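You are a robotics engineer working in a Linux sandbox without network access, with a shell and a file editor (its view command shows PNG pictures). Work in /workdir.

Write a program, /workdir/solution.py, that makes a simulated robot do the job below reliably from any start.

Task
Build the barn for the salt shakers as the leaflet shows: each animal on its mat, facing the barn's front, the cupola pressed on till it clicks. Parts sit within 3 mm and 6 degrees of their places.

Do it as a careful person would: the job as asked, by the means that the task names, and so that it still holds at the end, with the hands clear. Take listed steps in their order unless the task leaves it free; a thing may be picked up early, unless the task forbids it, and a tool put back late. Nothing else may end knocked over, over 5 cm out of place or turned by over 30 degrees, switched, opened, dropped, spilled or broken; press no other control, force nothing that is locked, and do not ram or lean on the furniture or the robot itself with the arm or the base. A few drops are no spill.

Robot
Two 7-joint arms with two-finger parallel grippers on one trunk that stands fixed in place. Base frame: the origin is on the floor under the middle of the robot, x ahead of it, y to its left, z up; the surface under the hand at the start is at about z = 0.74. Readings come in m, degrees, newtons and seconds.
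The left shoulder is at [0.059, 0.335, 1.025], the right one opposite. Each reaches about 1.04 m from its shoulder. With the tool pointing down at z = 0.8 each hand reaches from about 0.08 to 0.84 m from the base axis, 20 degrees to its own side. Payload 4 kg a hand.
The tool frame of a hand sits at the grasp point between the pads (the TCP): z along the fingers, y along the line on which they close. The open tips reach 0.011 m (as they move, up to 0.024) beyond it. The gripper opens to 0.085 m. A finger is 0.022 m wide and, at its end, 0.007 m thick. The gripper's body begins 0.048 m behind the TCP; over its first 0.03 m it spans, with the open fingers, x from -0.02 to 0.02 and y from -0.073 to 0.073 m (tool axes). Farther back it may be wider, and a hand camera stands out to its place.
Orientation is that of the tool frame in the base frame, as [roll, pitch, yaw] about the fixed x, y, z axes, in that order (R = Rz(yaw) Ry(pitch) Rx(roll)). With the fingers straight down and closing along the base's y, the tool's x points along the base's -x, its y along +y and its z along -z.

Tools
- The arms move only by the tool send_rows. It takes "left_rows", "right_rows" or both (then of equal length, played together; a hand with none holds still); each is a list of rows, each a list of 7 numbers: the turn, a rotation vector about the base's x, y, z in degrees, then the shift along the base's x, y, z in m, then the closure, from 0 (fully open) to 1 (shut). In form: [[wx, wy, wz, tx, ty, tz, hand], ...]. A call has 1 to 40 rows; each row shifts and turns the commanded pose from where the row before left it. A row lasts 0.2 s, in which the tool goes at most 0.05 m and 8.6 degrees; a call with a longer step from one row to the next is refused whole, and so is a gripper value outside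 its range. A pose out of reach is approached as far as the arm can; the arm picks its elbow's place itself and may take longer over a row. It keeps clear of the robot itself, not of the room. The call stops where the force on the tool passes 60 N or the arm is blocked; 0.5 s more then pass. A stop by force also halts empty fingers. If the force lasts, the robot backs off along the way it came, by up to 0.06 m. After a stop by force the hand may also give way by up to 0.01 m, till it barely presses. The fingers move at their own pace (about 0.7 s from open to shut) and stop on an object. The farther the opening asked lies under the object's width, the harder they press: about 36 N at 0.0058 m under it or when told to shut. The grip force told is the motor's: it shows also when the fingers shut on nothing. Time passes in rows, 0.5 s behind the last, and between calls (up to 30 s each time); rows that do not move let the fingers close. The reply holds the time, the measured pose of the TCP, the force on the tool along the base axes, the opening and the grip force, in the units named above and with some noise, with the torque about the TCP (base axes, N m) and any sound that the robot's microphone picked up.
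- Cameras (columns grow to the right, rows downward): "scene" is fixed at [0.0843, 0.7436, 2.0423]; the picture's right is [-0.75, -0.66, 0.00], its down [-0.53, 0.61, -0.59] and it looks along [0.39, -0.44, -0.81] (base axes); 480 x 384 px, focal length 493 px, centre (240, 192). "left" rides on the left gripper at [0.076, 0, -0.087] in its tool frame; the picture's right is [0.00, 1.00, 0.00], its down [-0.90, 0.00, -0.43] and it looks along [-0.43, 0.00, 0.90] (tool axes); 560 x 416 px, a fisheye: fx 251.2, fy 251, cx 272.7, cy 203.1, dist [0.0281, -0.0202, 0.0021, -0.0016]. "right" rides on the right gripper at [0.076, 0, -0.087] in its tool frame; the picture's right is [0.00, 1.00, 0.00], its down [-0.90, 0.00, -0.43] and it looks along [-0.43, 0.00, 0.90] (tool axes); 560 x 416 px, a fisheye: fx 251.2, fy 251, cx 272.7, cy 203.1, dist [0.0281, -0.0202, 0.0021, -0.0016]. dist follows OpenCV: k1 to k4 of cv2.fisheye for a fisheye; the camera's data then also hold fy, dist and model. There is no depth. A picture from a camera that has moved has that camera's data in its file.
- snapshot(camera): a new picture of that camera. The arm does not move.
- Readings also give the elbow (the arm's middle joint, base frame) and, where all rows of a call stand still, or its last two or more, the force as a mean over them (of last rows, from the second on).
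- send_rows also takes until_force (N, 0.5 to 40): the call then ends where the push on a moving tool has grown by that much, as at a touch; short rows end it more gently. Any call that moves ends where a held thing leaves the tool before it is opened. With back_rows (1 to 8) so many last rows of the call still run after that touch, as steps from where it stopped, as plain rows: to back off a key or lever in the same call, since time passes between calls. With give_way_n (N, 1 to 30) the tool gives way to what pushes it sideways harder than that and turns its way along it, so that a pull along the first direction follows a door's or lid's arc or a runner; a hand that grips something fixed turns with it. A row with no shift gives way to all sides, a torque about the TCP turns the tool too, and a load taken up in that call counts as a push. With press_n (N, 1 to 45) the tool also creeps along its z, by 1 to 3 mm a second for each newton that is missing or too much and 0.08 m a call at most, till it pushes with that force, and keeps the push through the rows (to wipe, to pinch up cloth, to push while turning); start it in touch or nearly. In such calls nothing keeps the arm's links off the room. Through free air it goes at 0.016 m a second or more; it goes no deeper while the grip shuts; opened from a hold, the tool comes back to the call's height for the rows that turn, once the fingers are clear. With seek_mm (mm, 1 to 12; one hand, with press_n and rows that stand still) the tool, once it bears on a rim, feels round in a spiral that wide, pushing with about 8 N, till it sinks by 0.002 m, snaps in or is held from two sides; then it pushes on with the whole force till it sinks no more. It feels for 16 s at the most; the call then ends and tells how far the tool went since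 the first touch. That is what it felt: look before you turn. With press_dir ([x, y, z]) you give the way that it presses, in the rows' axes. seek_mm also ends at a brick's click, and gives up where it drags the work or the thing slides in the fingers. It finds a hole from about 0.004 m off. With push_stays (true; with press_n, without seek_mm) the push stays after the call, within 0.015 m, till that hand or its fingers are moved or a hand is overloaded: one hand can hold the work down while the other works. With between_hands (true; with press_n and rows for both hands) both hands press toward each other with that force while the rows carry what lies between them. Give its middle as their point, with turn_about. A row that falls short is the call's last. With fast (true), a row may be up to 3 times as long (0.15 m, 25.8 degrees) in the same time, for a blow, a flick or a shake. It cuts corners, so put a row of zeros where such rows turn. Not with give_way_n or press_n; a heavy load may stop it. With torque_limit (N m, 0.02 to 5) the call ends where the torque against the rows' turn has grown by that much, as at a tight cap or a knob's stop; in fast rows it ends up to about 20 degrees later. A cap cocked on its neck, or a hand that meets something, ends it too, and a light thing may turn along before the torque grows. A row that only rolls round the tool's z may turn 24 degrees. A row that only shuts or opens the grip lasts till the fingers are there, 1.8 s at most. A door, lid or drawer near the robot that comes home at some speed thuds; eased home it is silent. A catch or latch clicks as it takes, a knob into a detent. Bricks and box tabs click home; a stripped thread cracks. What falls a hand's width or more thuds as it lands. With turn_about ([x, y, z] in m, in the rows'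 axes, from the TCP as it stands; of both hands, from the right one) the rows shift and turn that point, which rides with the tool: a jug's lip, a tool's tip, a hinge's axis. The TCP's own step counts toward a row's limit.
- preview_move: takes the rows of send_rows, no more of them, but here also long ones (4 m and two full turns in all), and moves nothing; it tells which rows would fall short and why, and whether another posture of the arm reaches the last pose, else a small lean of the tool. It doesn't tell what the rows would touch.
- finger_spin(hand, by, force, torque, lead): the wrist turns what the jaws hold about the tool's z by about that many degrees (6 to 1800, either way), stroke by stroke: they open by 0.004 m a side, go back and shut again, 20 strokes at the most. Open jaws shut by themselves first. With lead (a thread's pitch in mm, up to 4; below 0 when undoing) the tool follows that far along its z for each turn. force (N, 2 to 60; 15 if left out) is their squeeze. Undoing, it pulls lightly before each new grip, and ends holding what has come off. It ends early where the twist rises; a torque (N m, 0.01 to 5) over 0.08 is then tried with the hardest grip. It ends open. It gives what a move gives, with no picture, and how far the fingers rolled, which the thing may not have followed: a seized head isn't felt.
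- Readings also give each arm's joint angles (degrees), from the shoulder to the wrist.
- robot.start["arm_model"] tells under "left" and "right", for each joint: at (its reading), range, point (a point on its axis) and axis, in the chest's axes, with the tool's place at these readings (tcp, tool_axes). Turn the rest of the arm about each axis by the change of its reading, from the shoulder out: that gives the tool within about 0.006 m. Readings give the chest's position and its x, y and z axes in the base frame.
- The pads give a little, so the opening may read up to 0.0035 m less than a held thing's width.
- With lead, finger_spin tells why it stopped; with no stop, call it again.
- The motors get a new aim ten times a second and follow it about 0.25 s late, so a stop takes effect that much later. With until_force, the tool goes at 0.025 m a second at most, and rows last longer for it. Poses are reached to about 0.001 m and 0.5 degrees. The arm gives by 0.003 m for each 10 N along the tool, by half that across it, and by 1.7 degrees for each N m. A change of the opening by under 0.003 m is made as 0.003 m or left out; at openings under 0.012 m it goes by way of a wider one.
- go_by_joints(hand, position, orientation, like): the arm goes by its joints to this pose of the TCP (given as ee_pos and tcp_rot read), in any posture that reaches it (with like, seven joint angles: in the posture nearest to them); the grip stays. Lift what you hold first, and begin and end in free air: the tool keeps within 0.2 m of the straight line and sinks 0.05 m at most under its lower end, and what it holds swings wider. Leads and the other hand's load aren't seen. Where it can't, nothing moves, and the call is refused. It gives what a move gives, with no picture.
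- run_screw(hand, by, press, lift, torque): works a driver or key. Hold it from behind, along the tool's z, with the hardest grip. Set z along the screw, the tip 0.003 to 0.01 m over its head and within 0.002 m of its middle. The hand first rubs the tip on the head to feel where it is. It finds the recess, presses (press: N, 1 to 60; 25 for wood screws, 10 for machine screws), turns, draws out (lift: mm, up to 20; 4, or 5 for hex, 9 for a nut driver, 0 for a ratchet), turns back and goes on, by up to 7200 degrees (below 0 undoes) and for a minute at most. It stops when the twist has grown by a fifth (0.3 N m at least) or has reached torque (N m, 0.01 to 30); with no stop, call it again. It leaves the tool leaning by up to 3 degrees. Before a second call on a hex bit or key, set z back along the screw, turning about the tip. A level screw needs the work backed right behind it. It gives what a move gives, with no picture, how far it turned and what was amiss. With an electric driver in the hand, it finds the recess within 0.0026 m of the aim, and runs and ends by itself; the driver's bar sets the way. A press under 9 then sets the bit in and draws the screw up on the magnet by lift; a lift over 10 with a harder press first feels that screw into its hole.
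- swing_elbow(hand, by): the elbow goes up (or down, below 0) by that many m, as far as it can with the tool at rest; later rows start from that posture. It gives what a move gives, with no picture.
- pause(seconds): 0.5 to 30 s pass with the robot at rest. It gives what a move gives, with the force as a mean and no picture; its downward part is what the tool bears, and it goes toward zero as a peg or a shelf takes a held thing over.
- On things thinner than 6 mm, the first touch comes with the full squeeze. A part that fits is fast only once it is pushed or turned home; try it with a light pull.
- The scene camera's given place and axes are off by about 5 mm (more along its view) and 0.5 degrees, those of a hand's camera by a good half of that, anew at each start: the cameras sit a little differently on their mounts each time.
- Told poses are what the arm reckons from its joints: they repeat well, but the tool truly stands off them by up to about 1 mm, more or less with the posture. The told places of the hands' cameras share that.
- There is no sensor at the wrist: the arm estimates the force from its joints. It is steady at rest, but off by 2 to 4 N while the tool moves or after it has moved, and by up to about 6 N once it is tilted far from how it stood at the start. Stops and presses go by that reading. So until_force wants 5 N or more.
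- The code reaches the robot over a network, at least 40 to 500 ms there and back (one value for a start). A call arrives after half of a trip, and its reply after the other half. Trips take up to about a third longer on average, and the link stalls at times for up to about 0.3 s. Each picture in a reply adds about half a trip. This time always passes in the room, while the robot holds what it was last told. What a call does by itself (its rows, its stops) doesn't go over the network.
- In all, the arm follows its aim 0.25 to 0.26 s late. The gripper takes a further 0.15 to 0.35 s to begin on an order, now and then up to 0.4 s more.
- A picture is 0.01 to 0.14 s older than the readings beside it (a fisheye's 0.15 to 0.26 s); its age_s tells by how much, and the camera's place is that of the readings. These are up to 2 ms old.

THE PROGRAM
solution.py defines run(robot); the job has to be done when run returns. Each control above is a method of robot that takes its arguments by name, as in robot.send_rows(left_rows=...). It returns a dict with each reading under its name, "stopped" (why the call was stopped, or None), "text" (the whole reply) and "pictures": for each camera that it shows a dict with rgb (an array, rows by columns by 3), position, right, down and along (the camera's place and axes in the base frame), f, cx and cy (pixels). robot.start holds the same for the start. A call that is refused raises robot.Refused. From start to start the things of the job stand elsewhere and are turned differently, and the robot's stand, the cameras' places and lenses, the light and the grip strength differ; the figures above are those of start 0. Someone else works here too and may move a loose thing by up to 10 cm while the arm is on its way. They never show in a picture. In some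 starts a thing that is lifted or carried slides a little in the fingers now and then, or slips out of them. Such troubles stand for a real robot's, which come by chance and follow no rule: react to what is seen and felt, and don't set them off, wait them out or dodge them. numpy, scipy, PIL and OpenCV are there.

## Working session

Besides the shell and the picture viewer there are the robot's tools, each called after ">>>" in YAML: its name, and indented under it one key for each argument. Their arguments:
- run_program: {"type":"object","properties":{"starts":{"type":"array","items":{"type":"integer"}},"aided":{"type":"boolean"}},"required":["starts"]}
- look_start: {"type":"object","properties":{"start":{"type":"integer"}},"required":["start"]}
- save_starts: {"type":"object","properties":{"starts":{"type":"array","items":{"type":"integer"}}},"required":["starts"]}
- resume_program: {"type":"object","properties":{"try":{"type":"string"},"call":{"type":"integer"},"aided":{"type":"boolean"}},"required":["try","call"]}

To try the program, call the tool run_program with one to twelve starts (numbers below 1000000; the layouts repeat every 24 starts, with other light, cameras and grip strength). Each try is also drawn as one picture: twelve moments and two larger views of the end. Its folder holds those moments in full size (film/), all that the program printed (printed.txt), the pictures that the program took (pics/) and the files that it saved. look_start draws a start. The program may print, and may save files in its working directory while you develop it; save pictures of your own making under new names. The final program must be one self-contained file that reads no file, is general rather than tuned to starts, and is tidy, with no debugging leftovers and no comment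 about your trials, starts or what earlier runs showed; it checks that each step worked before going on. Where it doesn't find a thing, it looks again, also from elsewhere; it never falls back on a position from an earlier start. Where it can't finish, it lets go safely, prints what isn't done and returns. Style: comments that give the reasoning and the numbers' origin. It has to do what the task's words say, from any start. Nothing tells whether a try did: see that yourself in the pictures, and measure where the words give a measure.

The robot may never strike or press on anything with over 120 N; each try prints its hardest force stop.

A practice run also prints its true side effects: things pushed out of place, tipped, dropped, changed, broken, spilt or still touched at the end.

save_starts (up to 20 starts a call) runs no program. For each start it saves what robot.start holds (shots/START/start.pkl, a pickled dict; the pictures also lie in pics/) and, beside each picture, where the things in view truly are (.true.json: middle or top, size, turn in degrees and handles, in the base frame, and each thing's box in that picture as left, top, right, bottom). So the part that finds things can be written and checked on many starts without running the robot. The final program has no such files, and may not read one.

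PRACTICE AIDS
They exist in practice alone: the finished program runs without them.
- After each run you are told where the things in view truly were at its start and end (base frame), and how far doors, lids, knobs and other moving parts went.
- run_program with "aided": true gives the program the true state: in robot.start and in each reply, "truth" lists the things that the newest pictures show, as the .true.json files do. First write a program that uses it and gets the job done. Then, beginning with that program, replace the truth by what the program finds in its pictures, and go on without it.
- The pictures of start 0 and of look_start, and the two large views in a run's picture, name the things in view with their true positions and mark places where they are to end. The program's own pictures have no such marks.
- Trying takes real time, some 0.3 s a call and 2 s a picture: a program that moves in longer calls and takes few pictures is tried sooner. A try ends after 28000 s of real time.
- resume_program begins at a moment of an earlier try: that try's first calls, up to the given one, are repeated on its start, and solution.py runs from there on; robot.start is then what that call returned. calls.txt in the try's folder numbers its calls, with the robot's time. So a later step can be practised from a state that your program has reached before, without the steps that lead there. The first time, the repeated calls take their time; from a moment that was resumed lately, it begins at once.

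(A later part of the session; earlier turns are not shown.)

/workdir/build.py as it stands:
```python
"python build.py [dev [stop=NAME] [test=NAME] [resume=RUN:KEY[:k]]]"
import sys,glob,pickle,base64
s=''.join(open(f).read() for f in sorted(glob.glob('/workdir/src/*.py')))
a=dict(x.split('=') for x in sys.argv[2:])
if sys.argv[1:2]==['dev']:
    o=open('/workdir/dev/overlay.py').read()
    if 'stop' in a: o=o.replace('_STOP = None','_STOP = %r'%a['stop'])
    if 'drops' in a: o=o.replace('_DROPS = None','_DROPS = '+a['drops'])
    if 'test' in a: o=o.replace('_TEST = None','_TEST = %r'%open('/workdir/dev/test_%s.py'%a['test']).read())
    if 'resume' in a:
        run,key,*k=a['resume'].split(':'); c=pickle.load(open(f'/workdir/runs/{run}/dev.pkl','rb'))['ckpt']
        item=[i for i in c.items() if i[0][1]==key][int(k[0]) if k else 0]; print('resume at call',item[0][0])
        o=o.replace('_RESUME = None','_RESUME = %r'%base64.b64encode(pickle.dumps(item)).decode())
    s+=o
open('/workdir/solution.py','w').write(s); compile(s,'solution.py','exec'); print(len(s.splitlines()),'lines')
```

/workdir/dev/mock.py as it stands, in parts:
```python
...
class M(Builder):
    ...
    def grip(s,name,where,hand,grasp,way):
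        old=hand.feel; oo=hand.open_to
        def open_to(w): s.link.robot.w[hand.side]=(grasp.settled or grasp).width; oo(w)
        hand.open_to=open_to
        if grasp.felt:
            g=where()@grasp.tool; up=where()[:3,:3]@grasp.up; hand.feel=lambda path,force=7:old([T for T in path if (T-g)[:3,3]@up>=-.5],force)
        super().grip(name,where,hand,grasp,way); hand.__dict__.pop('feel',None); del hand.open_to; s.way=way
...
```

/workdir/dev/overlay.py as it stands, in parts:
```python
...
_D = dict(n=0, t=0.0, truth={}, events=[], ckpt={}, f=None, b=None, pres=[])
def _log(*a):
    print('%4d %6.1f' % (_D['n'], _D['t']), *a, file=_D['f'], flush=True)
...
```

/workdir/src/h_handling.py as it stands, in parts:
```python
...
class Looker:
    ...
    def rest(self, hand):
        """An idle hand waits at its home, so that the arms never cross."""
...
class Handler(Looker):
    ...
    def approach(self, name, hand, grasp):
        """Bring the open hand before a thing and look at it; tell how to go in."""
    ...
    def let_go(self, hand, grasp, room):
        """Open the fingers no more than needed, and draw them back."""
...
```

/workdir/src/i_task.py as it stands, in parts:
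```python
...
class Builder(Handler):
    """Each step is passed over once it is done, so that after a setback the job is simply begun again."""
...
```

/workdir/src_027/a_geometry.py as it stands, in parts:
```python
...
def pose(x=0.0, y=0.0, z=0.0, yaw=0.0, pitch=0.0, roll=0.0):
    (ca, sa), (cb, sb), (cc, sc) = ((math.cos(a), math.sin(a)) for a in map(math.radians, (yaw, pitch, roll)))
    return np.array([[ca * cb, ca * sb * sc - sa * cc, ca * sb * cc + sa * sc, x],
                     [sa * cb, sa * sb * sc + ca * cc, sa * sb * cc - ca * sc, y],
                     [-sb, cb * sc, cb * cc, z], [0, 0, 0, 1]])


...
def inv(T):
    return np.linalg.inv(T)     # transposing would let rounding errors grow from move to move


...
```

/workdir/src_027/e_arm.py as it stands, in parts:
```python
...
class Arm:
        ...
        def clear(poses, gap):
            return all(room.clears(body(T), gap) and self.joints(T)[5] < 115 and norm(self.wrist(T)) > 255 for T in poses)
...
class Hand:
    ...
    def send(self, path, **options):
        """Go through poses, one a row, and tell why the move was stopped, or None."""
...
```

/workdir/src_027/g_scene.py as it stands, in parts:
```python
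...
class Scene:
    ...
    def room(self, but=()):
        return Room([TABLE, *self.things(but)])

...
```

```bash
cd /workdir; sed -n 290,550p src/h_handling.py; cat dev/overlay.py; cat dev/test_draw.py
```

```text
            if grasp.settled:
                thing, grasp = thing @ grasp.tool @ inv(grasp.settled.tool), grasp.settled
            # The pads give, so that a held thing reads up to 3.5 too narrow.
            if not max(grasp.width - 6, 1.2) < hand.width < grasp.width + 5:
                raise Missing(name, f"let the fingers close to {hand.width:.0f} mm, not to {grasp.width:.0f}")
        except Setback:
            hand.open_to(way.opening)
            hand.send([*between(hand.aim, ready, 5, 2), *between(ready, outside, 12, 4)])
            raise
        hand.load, hand.grasp = name, grasp._replace(tool=frame(apply(inv(thing), hand.pose[:3, 3]), grasp.tool[:3, :3]))

    def take(self, name, hand, grasp):
        self.grip(name, lambda: self.scene.poses[name], hand, grasp, self.approach(name, hand, grasp))
        support = self.scene.supports[name]
        self.scene.remove(name)
        # The heaviest part weighs 5 N; one that takes 20 is caught on something.
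        if hand.feel(between(hand.aim, raised(hand.aim, CLEAR), 4, 2), force=20):
            self.release(hand, support)
            raise Missing(name, "did not come up")

    def measure_load(self, hand, pictures, support):
        """Find how the load sits in the fingers, in which it may have slid down or swung; tell whether it was seen."""
        name, tool, skin = hand.load, hand.pose, SHAPES[hand.load].skin(2.5)

        def gaps(T):
            """How far each point of the load is from either pad."""
            return np.array([pad.outside(apply(inv(tool) @ T, skin)) for pad in gripper(round(hand.width)).solids[:2]])
        if hand.grasp.felt:     # held by so little, it could not slide and stay
            freedom, slips = IN_PINCH, [(swing, 0) for swing in sorted(range(-90, 91, 15), key=abs)]
        else:
            freedom = IN_FLAT_GRIP if name not in SMALL and hand.width < 35 else IN_HAND
            slips = [*itertools.product((0, -15, 15, -35, 35, -55, 55, -80, 80), (0, 8)), (0, 15), (0, 24), (0, 33)]
        touched = np.mean([skin[gap < gap.min() + 1].mean(0) for gap in gaps(tool @ hand.held)], axis=0)
        pivot = tool @ pose(*apply(hand.held, touched))
        guesses = [raised(pivot @ pose(pitch=swing) @ inv(pivot) @ tool @ hand.held, -slide) for swing, slide in slips]
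        seen, T = self.measure(name, guesses, pictures, support, freedom, pivot, lambda T: gaps(T).min(1).max() < 3)
        # The fingers prove that it is there, and in the hand's shadow its presence can be as low as 0.25.
        if seen > 0.3:
            hand.grasp = hand.grasp._replace(tool=inv(T) @ tool)
        return seen > 0.3

    def hand_over(self):
        name, plan, goal, *_ = self.errand
        giver, taker = plan.hand, plan.then.hand

        def where():
            return giver.pose @ giver.held

        def way_in():
            """None if the thing has slid or swung so far in the giver's fingers that the plan no longer fits."""
            return within(giver.grasp.tool, plan.grasp.tool, 12, 15) and access(
                name, where(), plan.then.grasp, Room(bare_hand(giver.pose, giver.width))) or None
        self.rest(taker)
        if not way_in():
            plan = Carry(self.hands, name, where(), [goal()], self.scene.room(), holder=giver).relayed(list(self.scene.spots(60)))
            if plan is None:
                self.hitches = max(self.hitches, RETRIES)       # trying that again would change nothing
                raise Setback(f"the {name} sits so in the fingers that the other hand cannot take it")
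            self.errand = self.errand._replace(plan=plan)
        self.travel(giver, plan.meeting @ inv(giver.held))
        way = way_in()
        if way:
            self.travel(taker, where() @ plan.then.grasp.tool @ pose(z=-way.retreat), way.opening)
            # If a glare hides it, it is taken as the giver has felt it.
            self.measure_load(giver, [self.picture(hand) for hand in (giver, taker)], None)
            way = way_in()
        if not way:
            raise Setback(f"the {name} has shifted in the fingers")
        self.grip(name, where, taker, plan.then.grasp, way)
        self.let_go(giver, giver.grasp._replace(up=None), Room(bare_hand(taker.pose, taker.width)))
        self.rest(giver)

    def line_up(self, hand, goal, support):
        """Hold the load over its goal, as both cameras see it. Returns the tool's pose for the goal."""
        name = hand.load
        self.travel(hand, hover(name, goal(), self.scene.room()) @ inv(hand.held))
        for _ in range(4):
            before = goal() @ inv(hand.held)
            later = hand.body(before) + hand.body(before @ pose(z=-70), OPEN) + hand.body(before @ pose(z=-120), OPEN)
            grasp, pictures = hand.grasp, self.both_views(hand, self.loads(), later)
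            seen = self.measure_load(hand, pictures, support)
            if not (seen and within(grasp.tool, hand.grasp.tool, 12, 8)):
                # So large a shift may be the illusion of a half-hidden thing. A look from a third side settles that.
                third = self.look(self.other(hand), self.loads(), [picture.camera[:3, 3] for picture in pictures], later)
                if third:
                    hand.grasp = grasp
                    seen = self.measure_load(hand, [*pictures, third], support)
            if support and not seen:
                raise Setback(f"the {name} is not to be seen in the fingers")
            tool = goal() @ inv(hand.held)
            if not Room(self.scene.things()).clears(bare_hand(tool, hand.width), -0.5):       # the table is met by feel
                raise Setback(f"the {name} has swung so far in the fingers that they would knock something")
            hand.move(raised(tool, HOVER), 3)
            # A small correction is made to within the arm's 0.5 mm; a larger one is looked at again.
            if within(before, tool, 4, 4) or not support:
                return tool
        raise Setback(f"the {name} does not stay put in the fingers")

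    def lower(self, hand, tool, support):
        """Let the load down into its place; tell whether it got there. The arm gives by 0.3 mm for each
        newton, so aiming 1.5 too deep seats a tab with 5 N. An animal would only be pushed askew by that."""
        name, low = hand.load, raised(tool, CLEAR - 2)
        hand.feel([*between(hand.aim, low, 4, 2), *between(low, raised(tool, -0.5 if name in ANIMALS else -1.5), 2, 2)], force=8)
        # A tab or stem that catches on its hole's rim stops up to 13 too high.
        if SEATED < hand.pose[2, 3] - tool[2, 3] < 14 and support and name not in ANIMALS:
            hand.press(12, seek_mm=3)
        return -4 < hand.pose[2, 3] - tool[2, 3] < SEATED      # deeper than that, it has given way in the fingers

    def let_go(self, hand, grasp, room):
        """Open the fingers no more than needed, and draw them back."""
        thing = hand.pose @ hand.held
        way = access(hand.load, thing, grasp, room) or Access(min(max(grasp.width + 7, 13), OPEN), 0, 70)
        hand.load = None
        hand.open_to(way.opening)
        free = shifted(hand.aim, (thing @ grasp.ready() - thing @ grasp.tool)[:3, 3])
        hand.follow([*between(hand.aim, free, 4, 2), *between(free, free @ pose(z=-way.retreat), 10, 2)])

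    def release(self, hand, support):
        room = self.scene.room()
        self.scene.add(hand.load, hand.pose @ hand.held, support)
        self.let_go(hand, hand.grasp, room)

    def place(self, hand, goal, support):
        name = hand.load
        self.rest(self.other(hand))
        for _ in range(3):
            tool = self.line_up(hand, goal, support)
            try:
                if self.lower(hand, tool, support):
                    if support:         # someone may have moved that since the last look
                        self.confirm(self.scene.foot(support), [self.picture(hand)], self.loads())
                    return self.release(hand, support)
            finally:
                if hand.load:
                    hand.move(raised(tool, HOVER), 4)
        raise Setback(f"the {name} does not go down into its place")

    def inspect(self, name, pictures):
        """Measure where a thing has come to rest."""
        guess, support = self.scene.poses[name], self.scene.supports[name]
        if not support:
            rest = max(RESTS[name], key=lambda rest: rest[2, :3] @ guess[2, :3])
            self.scene.move(name, pose(*guess[:2, 3], yaw=heading(guess)) @ rest)
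            return self.confirm(name, pictures)
        turns = [pose(yaw=180)] if name == "vane" else [pose(roll=lean) for lean in (-8, 8, -20, 20) if name in RACK_PLACES]
        self.scene.remove(name)
        try:
            seen, T = self.measure(name, [guess, *(guess @ turn for turn in turns)], pictures, support, AT_REST)
        finally:
            self.scene.add(name, guess, support)
        if seen < THERE:
            raise Missing(name, "is not to be seen where it was put")
        self.scene.poses[name] = T

    def deliver(self):
        """Take what is held to its place, and see how it stands there."""
        name, plan, goal, support, _ = self.errand
        if plan.then and plan.hand.load:
            self.hand_over()
        hand = (plan.then or plan).hand
        self.place(hand, goal, support)
        self.deliveries[name, support] += 1
        self.tried[name].clear()
        self.inspect(name, self.both_views(hand, [(SHAPES[name], self.scene.poses[name])]))

    def carry(self, name, goals, support=None, plan=None):
        """Bring a thing to one of some goals."""
        plan = plan or self.plan(name, goals())
        if plan is None:
            raise Missing(name, "has no grasp that takes it to its place")
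        origin = None if self.scene.fallen(name) else (self.scene.mark(name), self.scene.supports[name])
        self.errand, self.hitches = Errand(name, plan, lambda: goals()[plan.goal], support, origin), 0
        self.take(name, plan.hand, plan.grasp)
        self.deliver()

    def set_down(self, hand):
        """Put a load down as it hangs in the fingers: on free table, or where it is if the hand gets to none."""
        name, room = hand.load, Room(self.scene.things())
        x0, y0, _ = apply(hand.aim @ hand.held, SHAPES[name].middle)
        drop = bounds(hand.body(hand.aim)[:3])[0][2] - TABLE_Z
        tools = (shifted(hand.aim, (x - x0, y - y0, HOVER - drop))
                 for _, x, y in sorted(self.scene.spots(40), key=lambda spot: spot[0] + math.hypot(spot[1] - x0, spot[2] - y0) / 100))
        self.rest(self.other(hand))
        for tool in itertools.islice((T for T in tools if hand.arm.ease(T) > 0.2 and room.clears(hand.body(T, OPEN) + hand.body(T), 25)), 3):
            try:
                self.travel(hand, tool)
                break
            except Missing:
                raise
            except Setback:
                continue
        drop = bounds(hand.body(hand.aim)[:3])[0][2] - TABLE_Z
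        hand.feel(between(hand.aim, raised(hand.aim, -drop - 3), 4, 2))
        self.release(hand, None)

    def shove(self, name):
        """Push a thing to where it has more room or is nearer, and find it there. Tell whether there was a way to."""
        scene, old = self.scene, self.scene.poses[name]
        hand, start, shift = next(sweeps(self.hands, scene, name), (None,) * 3)
        if hand is None:
            return False
        self.rest(self.other(hand))
        self.travel(hand, raised(start, 70), 0)
        self.confirm(name, [self.picture(hand)])
        start = shifted(start, (scene.poses[name] - old)[:3, 3])
        hand.move(raised(start, 70), 8)
        hand.feel(between(hand.aim, raised(start, -SKIM - 1), 3, 2))
        if hand.pose[2, 3] < start[2, 3] + 2:
            hand.send([raised(hand.aim, SKIM)])
            start = hand.aim
            hand.feel(between(start, shifted(start, shift), 4, 2), force=10)
            scene.move(name, shifted(scene.poses[name], (hand.aim - start)[:3, 3] * (1, 1, 0)))
            hand.send([shifted(hand.aim, -4 * unit(shift))])
        hand.move(raised(hand.aim, 70), 8)
        self.find(name)
        return True

    def withdraw(self, hand):
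        """Take an empty hand home from wherever it is; among things, it rises before it opens."""
        if not self.scene.room().clears(bare_hand(hand.aim, OPEN), 15):
            start = hand.arm.coordinates(hand.aim)
            hand.send(hand.arm.leg(start, start + (0, 0, 70, 0, 0, 0), 15))
        try:
            self.rest(hand)
        except Setback:
            hand.rise()
            hand.aim = hand.pose
            if hand.aim[2, 3] < hand.arm.home[2, 3] - 60:
                raise
            hand.unfold()

    def recover(self, setback):
        """Learn how things stand after a setback, and get the hands empty: at the load's goal, if that can be done."""
        missing = isinstance(setback, Missing)
        if missing and setback.last is not None:
            self.scene.add(setback.name, setback.last)
        self.link.call("pause", seconds=1)
        for hand in self.hands:
            hand.aim = hand.pose
            hand.check_load()
            if not hand.load:
                self.withdraw(hand)
        if missing and all(hand.load != setback.name for hand in self.hands):
            self.find(setback.name)
        self.hitches += 1
        holder = next((hand for hand in self.hands if hand.load), None)
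        if holder is None:
            return
        name, _, _, _, origin = self.errand
        if self.hitches > RETRIES + (2 if origin else 0):
            self.set_down(holder)
            raise Missing(name, "had to be put down")
        if self.hitches > RETRIES:      # back where it came from, it can be taken anew
            self.errand = Errand(name, Plan(0, holder, holder.grasp, 0), *origin, origin)
        self.deliver()


# ---- development overlay ----
import pickle, base64, traceback, time as _time
np.set_printoptions(precision=1, suppress=True, linewidth=250)
_D = dict(n=0, t=0.0, truth={}, events=[], ckpt={}, f=None, b=None, pres=[])
def _log(*a):
    print('%4d %6.1f' % (_D['n'], _D['t']), *a, file=_D['f'], flush=True)
def _six(T): return np.r_[T[:3, 3], Rotation.from_matrix(T[:3, :3]).as_rotvec(degrees=True)]
def _xyy(T): return np.array([*T[:3, 3], heading(T)])
class _Spy:
    def __init__(s, r): s._r = r; s.start = r.start; s.Refused = r.Refused
    def __getattr__(s, k):
        f = getattr(s._r, k)
        def g(**a):
            try: r = f(**a)
            except s._r.Refused as e: _D['n'] += 1; _log('REFUSED', k, e); raise
            _D['n'] += 1; _D['t'] = r.get('time', _D['t'])
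            for t in r.get('truth') or []: _D['truth'].setdefault(t['name'], []).append((_D['n'], np.array(t['centre']) * 1000, t.get('yaw')))
            if k == 'snapshot': r['pictures'][a['camera']]['n'] = (_D['n'], a['camera']); return r
            h = 'left' if 'left_rows' in a or a.get('hand') == 'left' else 'right'
            extra = [l for l in r['text'].splitlines() if not l.startswith(('left_', 'right_', 'time', 'chest')) and l.strip() and 'joints allow' not in l]
            _log('   .', h[0], k if k != 'send_rows' else len(a[h + '_rows']), {x: y for x, y in a.items() if x in ('until_force', 'press_n', 'seek_mm')} or '', np.array(r[h + '_ee_pos']) * 1000,
                 'F', np.array(r[h + '_ft_force']), 'w%.1f' % (r[h + '_width'] * 1000), 'q', np.round(r[h + '_joint angles']).astype(int), ' | '.join(extra)[:300])
            return r
        return g
def _wrap(cls, name, after=None, before=None):
    old = getattr(cls, name)
    def new(self, *a, **k):
        c = before(self, *a, **k) if before else None
        try: r = old(self, *a, **k)
        except Setback as e: _log('!!', name, e); raise
        if after: after(self, r, c, *a, **k)
        return r
    setattr(cls, name, new)
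_presence = presence
def presence(*a, **k):
    p = _presence(*a, **k); _D['pres'].append(p); return p
_hp = Hand.picture
def _picture(self, shot=None):
    shot = shot or self.snapshot(); p = _hp(self, shot); p.n = shot[0].get('n'); o = _D['b'].other(self)
    p.meta = (p.n, p.camera, shot[1], self.width, o.pose, o.width); return p
Hand.picture = _picture
def _event(kind, name, T, pictures, **more):
    b = _D['b']; _D['events'].append(dict(kind=kind, name=name, T=T, n=_D['n'], pics=[p.meta for p in pictures], poses=dict(b.scene.poses), supports=dict(b.scene.supports), loads=[(h.load, h.pose @ h.held) for h in b.hands if h.load], **more))
def _refit(s, r, T0, name, pictures, *a, **k):
    _log('refit', name, r, 'p%.2f' % _D['pres'][-1], 'moved', _xyy(inv(T0) @ s.poses[name]), 'at', _xyy(s.poses[name])); _event('refit', name, T0, pictures)
_wrap(Scene, 'refit', _refit, lambda s, name, *a, **k: s.poses[name])
_wrap(Scene, 'shows', lambda s, r, c, name, *a: _log('shows', name, r, 'p%.2f' % _D['pres'][-1]))
def _search(s, r, c, name, pictures, *a):
    _log('search', name, a[-1:], 'p%.2f' % r[0], None if r[1] is None else (_xyy(r[1]), r[1][2, :3]), 'cpu %.0f' % (_time.process_time() - c)); _event('search', name, r[1], pictures)
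for _m in ('search', 'search_fallen'): _wrap(Scene, _m, _search, lambda *a: _time.process_time())
_wrap(Scene, 'take_stock', None, lambda s, name, pictures, reach: _event('stock', name, s.poses[name], pictures))
def _guess(s, name, guesses, pictures):
    T = next((h.pose @ h.held for h in s.hands if h.load == name), guesses[0]); _event('guess', name, T, pictures); return T
def _measure(s, r, c, name, guesses, pictures, support, *a):
    r = r[1]
    rel = _six(inv(s.scene.poses['base'] @ STEPS[name].places[0]) @ r) if support else ''
    _log('measure', name, 'views', [p.n[0] for p in pictures], 'p%.2f' % _D['pres'][-1], 'shift', _six(inv(c) @ r), 'rel', rel); _event('measure', name, r, pictures)
_wrap(Looker, 'measure', _measure, lambda s, name, guesses, pictures, *a: _guess(s, name, guesses, pictures))
_wrap(Handler, 'lower', lambda s, r, c, h, tool, *a: _log('lower', r, 'above %.1f' % (h.pose - tool)[2, 3]))
def _grip(s, name, where, hand, grasp, way):
    _log('GRIP', name, hand.side, 'tip', apply(grasp.tool, (0, 0, tip_reach(grasp.width))), 'w %.1f' % grasp.width, 'lean %.0f' % angle((where() @ grasp.tool)[:3, 2], (0, 0, -1)), 'open %.0f margin %.1f' % way[:2])
_wrap(Handler, 'grip', None, _grip)
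_wrap(Handler, 'plan', lambda s, r, c, name, goals, **k: _log('plan', name, r and ('%.1f' % r.cost, r.hand.side, r.then and r.meeting[:3, 3]), k or '', 'cpu %.0f' % (_time.process_time() - c)), lambda *a, **k: _time.process_time())
_wrap(Handler, 'recover', None, lambda s, e: (_log('!!!!! RECOVER', s.job, e), _checkpoint(s, 'recover', e)))
def _state(b):
    hands = [{k: tuple(v) if k == 'grasp' and v else v for k, v in h.__dict__.items() if k not in ('link', 'arm')} for h in b.hands]
    return dict(scene=b.scene.__dict__, hands=hands, own={k: v for k, v in b.__dict__.items() if k not in ('link', 'hands', 'scene', 'errand') and not callable(v)}, clicks=b.link.clicks)
def _save():
    pickle.dump({k: _D[k] for k in ('truth', 'events', 'ckpt')}, open('dev.pkl', 'wb'))
def _checkpoint(s, key, e=None):
    st = _state(s)
    if isinstance(e, Missing): st['missing'] = (e.name, e.last)
    _D['ckpt'].setdefault((_D['n'], key), pickle.dumps(st)); _save()
def _job(title):
    def before(s, *a):
        key = a[0] if a else title
        if not (a and key in s.scene.poses and s.in_place(key)):
            if key == _STOP: raise SystemExit
            _checkpoint(s, key); _log('=====', key)
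    return before
_DROPS = None
_send = Hand.send
def _dropping(self, path, **o):
    if self.load and _D.get('drop') is not None and 'press_n' not in o and not _D['b'].other(self).load:
        d = np.cumsum([apart(A, B)[0] for A, B in zip([self.aim, *path], path)])
        if d[-1] > _D['drop']:
            k = int(np.argmax(d > _D['drop'])); _D['drop'] = None; _log('DROP', self.load, 'at', (path[k] @ self.held)[:3, 3])
            if k > 30: _send(self, path[:k - 10]); path, k = path[k - 10:], 10
            part = (path + [path[-1]] * 3)[:k + 3]; wide = max(0, 1 - (self.width + 12) / OPEN)
            rows = [[*turn_between(A, B), *(B[:3, 3] - A[:3, 3]) / 1000, 1 if i < k else wide] for i, (A, B) in enumerate(zip([self.aim, *part], part))]
            for r in (rows, [[0] * 6 + [1]]): self.link.call('send_rows', **{self.side + '_rows': np.array(r, float).tolist()})
            self.aim = self.pose; self.check_load(part); raise Setback('drop failed')
        _D['drop'] -= d[-1]
    return _send(self, path, **o)
Hand.send = _dropping
def _arm_drop(s, r, c, name, *a):
    _D['drop'] = None
    if _DROPS and name not in _D['seen'] and _D['rng'].random() < _DROPS.get(name, _DROPS.get('*', 0)): _D['drop'] = _D['rng'].uniform(10, 320)
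    _D['seen'].add(name)
_wrap(Handler, 'take', _arm_drop)
_RESUME = None
_STOP = None
_TEST = None
def run(robot):
    _D['f'] = open('log.txt', 'w'); t0 = _time.process_time()
    b = _D['b'] = Builder(_Spy(robot)); _D['seen'] = set(); _D['rng'] = np.random.default_rng(int(sum(p['rgb'].sum() for p in robot.start.get('pictures', {}).values())))
    for m in ('lay_base', 'fit_in', 'click_on'): _wrap(Builder, m, None, _job(m))
    if _RESUME:
        (n, key), blob = pickle.loads(base64.b64decode(_RESUME)); st = pickle.loads(blob); _D['n'] = n
        b.scene.__dict__.update(st['scene']); b.__dict__.update(st['own']); b.link.clicks = st['clicks']
        for h, d in zip(b.hands, st['hands']): h.__dict__.update(d); h.grasp = h.grasp and Grasp(*h.grasp)
        if 'left_ee_pos' not in robot.start: b.link.call('pause', seconds=0.5)
        if 'missing' in st:
            def first():
                del b.assemble; raise Missing(st['missing'][0], 'resumed', st['missing'][1])
            b.assemble = first
    if _TEST: exec(_TEST, globals() | dict(b=b))
    try: b.build()
    except SystemExit: pass
    except Exception: print(traceback.format_exc()[-600:]); _log(traceback.format_exc())
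    _save(); print('calls', _D['n'], 't %.0f' % _D['t'], 'cpu %.0f' % (_time.process_time() - t0))
_lb=Builder.lay_base
def _lay(self):
    if not getattr(self,'drawn',0):
        self.drawn=1; _log('before',_xyy(self.scene.poses['base'])); self.draw_in(); _log('after',_xyy(self.scene.poses['base'])); print('drawn to',_xyy(self.scene.poses['base']))
    _lb(self)
Builder.lay_base=_lay
```

```bash
cd /workdir; cat > dev/test_lean.py <<'EOF'
_au=Builder.audit
def _audit(self,names):
    if not getattr(self,'tilted',0):
        self.tilted=1; scene=self.scene
        picks=[_D['rng'].choice(['back wall','left end wall','right end wall']), _D['rng'].choice(['left divider','right divider','middle gate','left gate','right gate'])]
        for name in map(str,picks):
            T=scene.poses[name]
            out=(T[:3,3]-scene.poses['base'][:3,3])@T[:3,1]
            lean=-10 if out>0 else 10
            plan=self.plan(name,[T]) or self.plan(name,[T],least=0)
            if not plan or plan.then: _log('no tilt',name); continue
            hand,grasp=plan.hand,plan.grasp
            self.grip(name,lambda:scene.poses[name],hand,grasp,self.approach(name,hand,grasp))
            T=scene.poses[name]; start=hand.aim
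            hand.send([T@pose(roll=a)@inv(T)@start for a in np.linspace(0,lean,6)[1:]])
            self.let_go(hand,hand.grasp,scene.room([name])); self.rest(hand); self.tried[name].clear()
            _log('TILTED',name,lean); print('tilted',name,lean)
    _au(self,names)
Builder.audit=_audit
EOF
python build.py dev && (timeout 200 python dev/mock.py 8 & timeout 200 python dev/mock.py 15; wait) 2>&1 | tail -8; python build.py dev test=lean stop=gable
```

```text
2819 lines
15 OK base [560. -45. 760. -84.] moves 19 oneview 0 sim 891s calls 272 pics 132 cpu 29s [(3.4, 'vane*')]
8 OK base [560.  73. 760. -92.] moves 19 oneview 0 sim 949s calls 283 pics 132 cpu 30s [(4.0, 'vane*')]
2819 lines
```

>>> run_program:
  starts: [8,15,22,16]

```text
start 8: the program ran to its end; ended at 963 s after 353 calls; force stops 0; side effects: none; picture: runs/028_start8/film.png
truly, at the start (base frame, m): barn base middle [0.561, 0.072, 0.75], turned -92.0 degrees; back wall middle [0.693, 0.423, 0.796], turned -102.0 degrees; end wall middle [0.607, 0.498, 0.8], turned -102.0 degrees; end wall middle [0.584, 0.39, 0.8], turned -102.0 degrees; stall divider middle [0.558, 0.508, 0.776], turned -102.0 degrees; stall divider middle [0.535, 0.4, 0.776], turned -102.0 degrees; stall gate middle [0.518, 0.56, 0.765], turned -102.0 degrees; stall gate middle [0.497, 0.464, 0.765], turned -102.0 degrees; stall gate middle [0.477, 0.368, 0.765], turned -102.0 degrees; barn gable middle [0.644, 0.433, 0.805], turned -102.0 degrees; loft rail middle [0.448, 0.475, 0.762], turned -102.0 degrees; loft floor middle [0.49, -0.24, 0.76], turned -90.0 degrees; barn roof middle [0.743, -0.275, 0.819], turned -32.0 degrees; weather vane middle [0.703, 0.065, 0.745], turned 47.0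 degrees; farm cow shaker middle [0.436, 0.076, 0.77], turned 114.0 degrees; farm pig shaker middle [0.424, 0.165, 0.759], turned -146.0 degrees
truly, at the end (base frame, m): barn base middle [0.561, 0.072, 0.75], turned -92.0 degrees; back wall middle [0.608, 0.071, 0.8], turned -92.0 degrees; end wall middle [0.571, 0.197, 0.804], turned 178.0 degrees; end wall middle [0.561, -0.052, 0.804], turned -2.0 degrees; stall gate middle [0.525, 0.157, 0.769], turned -92.0 degrees; stall gate middle [0.521, 0.074, 0.769], turned -92.0 degrees; stall gate middle [0.519, -0.009, 0.769], turned -92.0 degrees; barn gable middle [0.643, 0.433, 0.805], turned -102.0 degrees; loft rail middle [0.448, 0.475, 0.762], turned -102.0 degrees; loft floor middle [0.567, 0.072, 0.87], turned -92.0 degrees; barn roof middle [0.743, -0.275, 0.819], turned -32.0 degrees; weather vane middle [0.703, 0.065, 0.745], turned 47.0 degrees; farm cow shaker middle [0.565, 0.155, 0.79], turned -94.0 degrees; farm hen shaker middle [0.358, -0.097, 0.771], turned -107.0 degrees; farm owl shaker middle [0.428, -0.002, 0.774], turned 122.0 degrees; cupola middle [0.382, -0.344, 0.756], turned -8.0 degrees
tilted back wall -10
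Setback with the loft: the base is not where it was.
Setback with the loft: the back wall has been pushed out of its place.
calls 353 t 962 cpu 172

start 15: the program ran to its end; ended at 900 s after 338 calls; force stops 0; side effects: none; picture: runs/028_start15/film.png
truly, at the start (base frame, m): barn base middle [0.56, -0.045, 0.75], turned -84.0 degrees; back wall middle [0.662, 0.27, 0.796], turned -96.0 degrees; end wall middle [0.568, 0.335, 0.8], turned -96.0 degrees; end wall middle [0.557, 0.225, 0.8], turned -96.0 degrees; stall divider middle [0.519, 0.34, 0.776], turned -96.0 degrees; stall divider middle [0.507, 0.231, 0.776], turned -96.0 degrees; stall gate middle [0.473, 0.388, 0.765], turned -96.0 degrees; stall gate middle [0.463, 0.291, 0.765], turned -96.0 degrees; stall gate middle [0.453, 0.193, 0.765], turned -96.0 degrees; barn gable middle [0.612, 0.275, 0.805], turned -96.0 degrees; loft rail middle [0.413, 0.296, 0.762], turned -96.0 degrees; loft floor middle [0.49, -0.392, 0.76], turned 87.0 degrees; barn roof middle [0.707, -0.353, 0.819], turned 77.0 degrees; weather vane middle [0.712, -0.127, 0.745], turned -17.0 degrees; farm cow shaker middle [0.38, -0.107, 0.77], turned 61.0 degrees; farm pig shaker middle [0.445, 0.085, 0.759], turned 6.0 degrees
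truly, at the end (base frame, m): barn base middle [0.56, -0.045, 0.75], turned -84.0 degrees; back wall middle [0.606, -0.04, 0.8], turned -84.0 degrees; end wall middle [0.552, 0.079, 0.804], turned 6.0 degrees; end wall middle [0.578, -0.168, 0.804], turned -174.0 degrees; stall gate middle [0.512, 0.034, 0.769], turned -84.0 degrees; stall gate middle [0.529, -0.131, 0.769], turned -84.0 degrees; barn gable middle [0.612, 0.275, 0.805], turned -96.0 degrees; loft rail middle [0.413, 0.296, 0.762], turned -96.0 degrees; loft floor middle [0.565, -0.045, 0.87], turned 96.0 degrees; barn roof middle [0.707, -0.353, 0.819], turned 77.0 degrees; weather vane middle [0.712, -0.127, 0.745], turned -17.0 degrees; farm cow shaker middle [0.552, 0.037, 0.79], turned -85.0 degrees; farm hen shaker middle [0.375, -0.243, 0.771], turned -91.0 degrees; farm owl shaker middle [0.372, -0.169, 0.774], turned -83.0 degrees; cupola middle [0.366, -0.433, 0.756], turned 65.0 degrees; parts holder middle [0.538, 0.283, 0.748], turned -96.0 degrees
tilted back wall -10
tilted left gate 10
Setback with the loft: the back wall has been pushed out of its place.
calls 338 t 899 cpu 165

start 22: the program ran to its end; ended at 904 s after 331 calls; force stops 0; side effects: none; picture: runs/028_start22/film.png
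truly, at the start (base frame, m): barn base middle [0.572, -0.08, 0.75], turned -97.0 degrees; back wall middle [0.65, 0.245, 0.796], turned -90.0 degrees; end wall middle [0.55, 0.3, 0.8], turned -90.0 degrees; end wall middle [0.55, 0.19, 0.8], turned -90.0 degrees; stall divider middle [0.5, 0.3, 0.776], turned -90.0 degrees; stall divider middle [0.5, 0.19, 0.776], turned -90.0 degrees; stall gate middle [0.45, 0.343, 0.765], turned -90.0 degrees; stall gate middle [0.45, 0.245, 0.765], turned -90.0 degrees; stall gate middle [0.45, 0.147, 0.765], turned -90.0 degrees; barn gable middle [0.6, 0.245, 0.805], turned -90.0 degrees; loft rail middle [0.4, 0.245, 0.762], turned -90.0 degrees; loft floor middle [0.543, -0.423, 0.76], turned -68.0 degrees; barn roof middle [0.85, -0.192, 0.819], turned 122.0 degrees; weather vane middle [0.485, 0.454, 0.745], turned 81.0 degrees; farm cow shaker middle [0.387, -0.099, 0.77], turned -76.0 degrees; farm pig shaker middle [0.428, 0.042, 0.759], turned 0.0 degrees
truly, at the end (base frame, m): barn base middle [0.572, -0.08, 0.75], turned -97.0 degrees; back wall middle [0.619, -0.086, 0.8], turned -97.0 degrees; end wall middle [0.592, 0.043, 0.804], turned 173.0 degrees; end wall middle [0.563, -0.205, 0.804], turned 173.0 degrees; stall divider middle [0.582, -0.04, 0.78], turned 173.0 degrees; stall divider middle [0.572, -0.122, 0.78], turned -7.0 degrees; stall gate middle [0.544, 0.007, 0.769], turned -96.0 degrees; stall gate middle [0.534, -0.076, 0.769], turned -97.0 degrees; stall gate middle [0.524, -0.159, 0.769], turned -97.0 degrees; barn gable middle [0.6, 0.245, 0.805], turned -90.0 degrees; loft rail middle [0.4, 0.245, 0.762], turned -90.0 degrees; loft floor middle [0.577, -0.081, 0.87], turned -97.0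 degrees; barn roof middle [0.85, -0.192, 0.819], turned 122.0 degrees; weather vane middle [0.485, 0.454, 0.745], turned 81.0 degrees; farm cow shaker middle [0.583, 0.003, 0.79], turned -96.0 degrees; farm pig shaker middle [0.574, -0.079, 0.779], turned -97.0 degrees
tilted left end wall 10
tilted right divider 10
Setback with the loft: the left end wall has been pushed out of its place.
calls 331 t 903 cpu 167

start 16: the program ran to its end; ended at 1101 s after 387 calls; force stops 0; side effects: none; picture: runs/028_start16/film.png
truly, at the start (base frame, m): barn base middle [0.498, 0.05, 0.75], turned -91.0 degrees; back wall middle [0.615, 0.369, 0.796], turned -94.0 degrees; end wall middle [0.519, 0.431, 0.8], turned -94.0 degrees; end wall middle [0.512, 0.321, 0.8], turned -94.0 degrees; stall divider middle [0.47, 0.435, 0.776], turned -94.0 degrees; stall divider middle [0.462, 0.325, 0.776], turned -94.0 degrees; stall gate middle [0.423, 0.481, 0.765], turned -94.0 degrees; stall gate middle [0.416, 0.383, 0.765], turned -94.0 degrees; stall gate middle [0.409, 0.285, 0.765], turned -94.0 degrees; barn gable middle [0.566, 0.373, 0.805], turned -94.0 degrees; loft rail middle [0.366, 0.387, 0.762], turned -94.0 degrees; loft floor middle [0.432, -0.362, 0.76], turned 87.0 degrees; barn roof middle [0.628, -0.228, 0.819], turned -44.0 degrees; weather vane middle [0.622, 0.026, 0.745], turned 53.0 degrees; farm cow shaker middle [0.345, 0.053, 0.77], turned 82.0 degrees; farm pig shaker middle [0.365, 0.138, 0.759], turned 125.0 degrees
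truly, at the end (base frame, m): barn base middle [0.489, 0.05, 0.75], turned -100.0 degrees; back wall middle [0.535, 0.042, 0.8], turned -100.0 degrees; end wall middle [0.516, 0.172, 0.804], turned 170.0 degrees; end wall middle [0.473, -0.074, 0.804], turned -10.0 degrees; stall divider middle [0.501, 0.09, 0.78], turned 170.0 degrees; stall divider middle [0.487, 0.008, 0.78], turned 170.0 degrees; stall gate middle [0.466, 0.139, 0.769], turned -100.0 degrees; stall gate middle [0.451, 0.057, 0.769], turned -100.0 degrees; stall gate middle [0.437, -0.024, 0.769], turned -100.0 degrees; barn gable middle [0.566, 0.373, 0.805], turned -94.0 degrees; loft rail middle [0.366, 0.387, 0.762], turned -94.0 degrees; loft floor middle [0.495, 0.049, 0.87], turned -100.0 degrees; barn roof middle [0.628, -0.228, 0.819], turned -44.0 degrees; weather vane middle [0.622, 0.026, 0.745], turned 53.0 degrees; farm cow shaker middle [0.504, 0.132, 0.79], turned -101.0 degrees; farm pig shaker middle [0.49, 0.05, 0.779], turned -100.0 degrees
Setback with the rabbit: the rabbit is not where it was.
tilted right end wall 10
tilted left divider 10
Setback with the loft: the right end wall has been pushed out of its place.
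calls 387 t 1100 cpu 197
```

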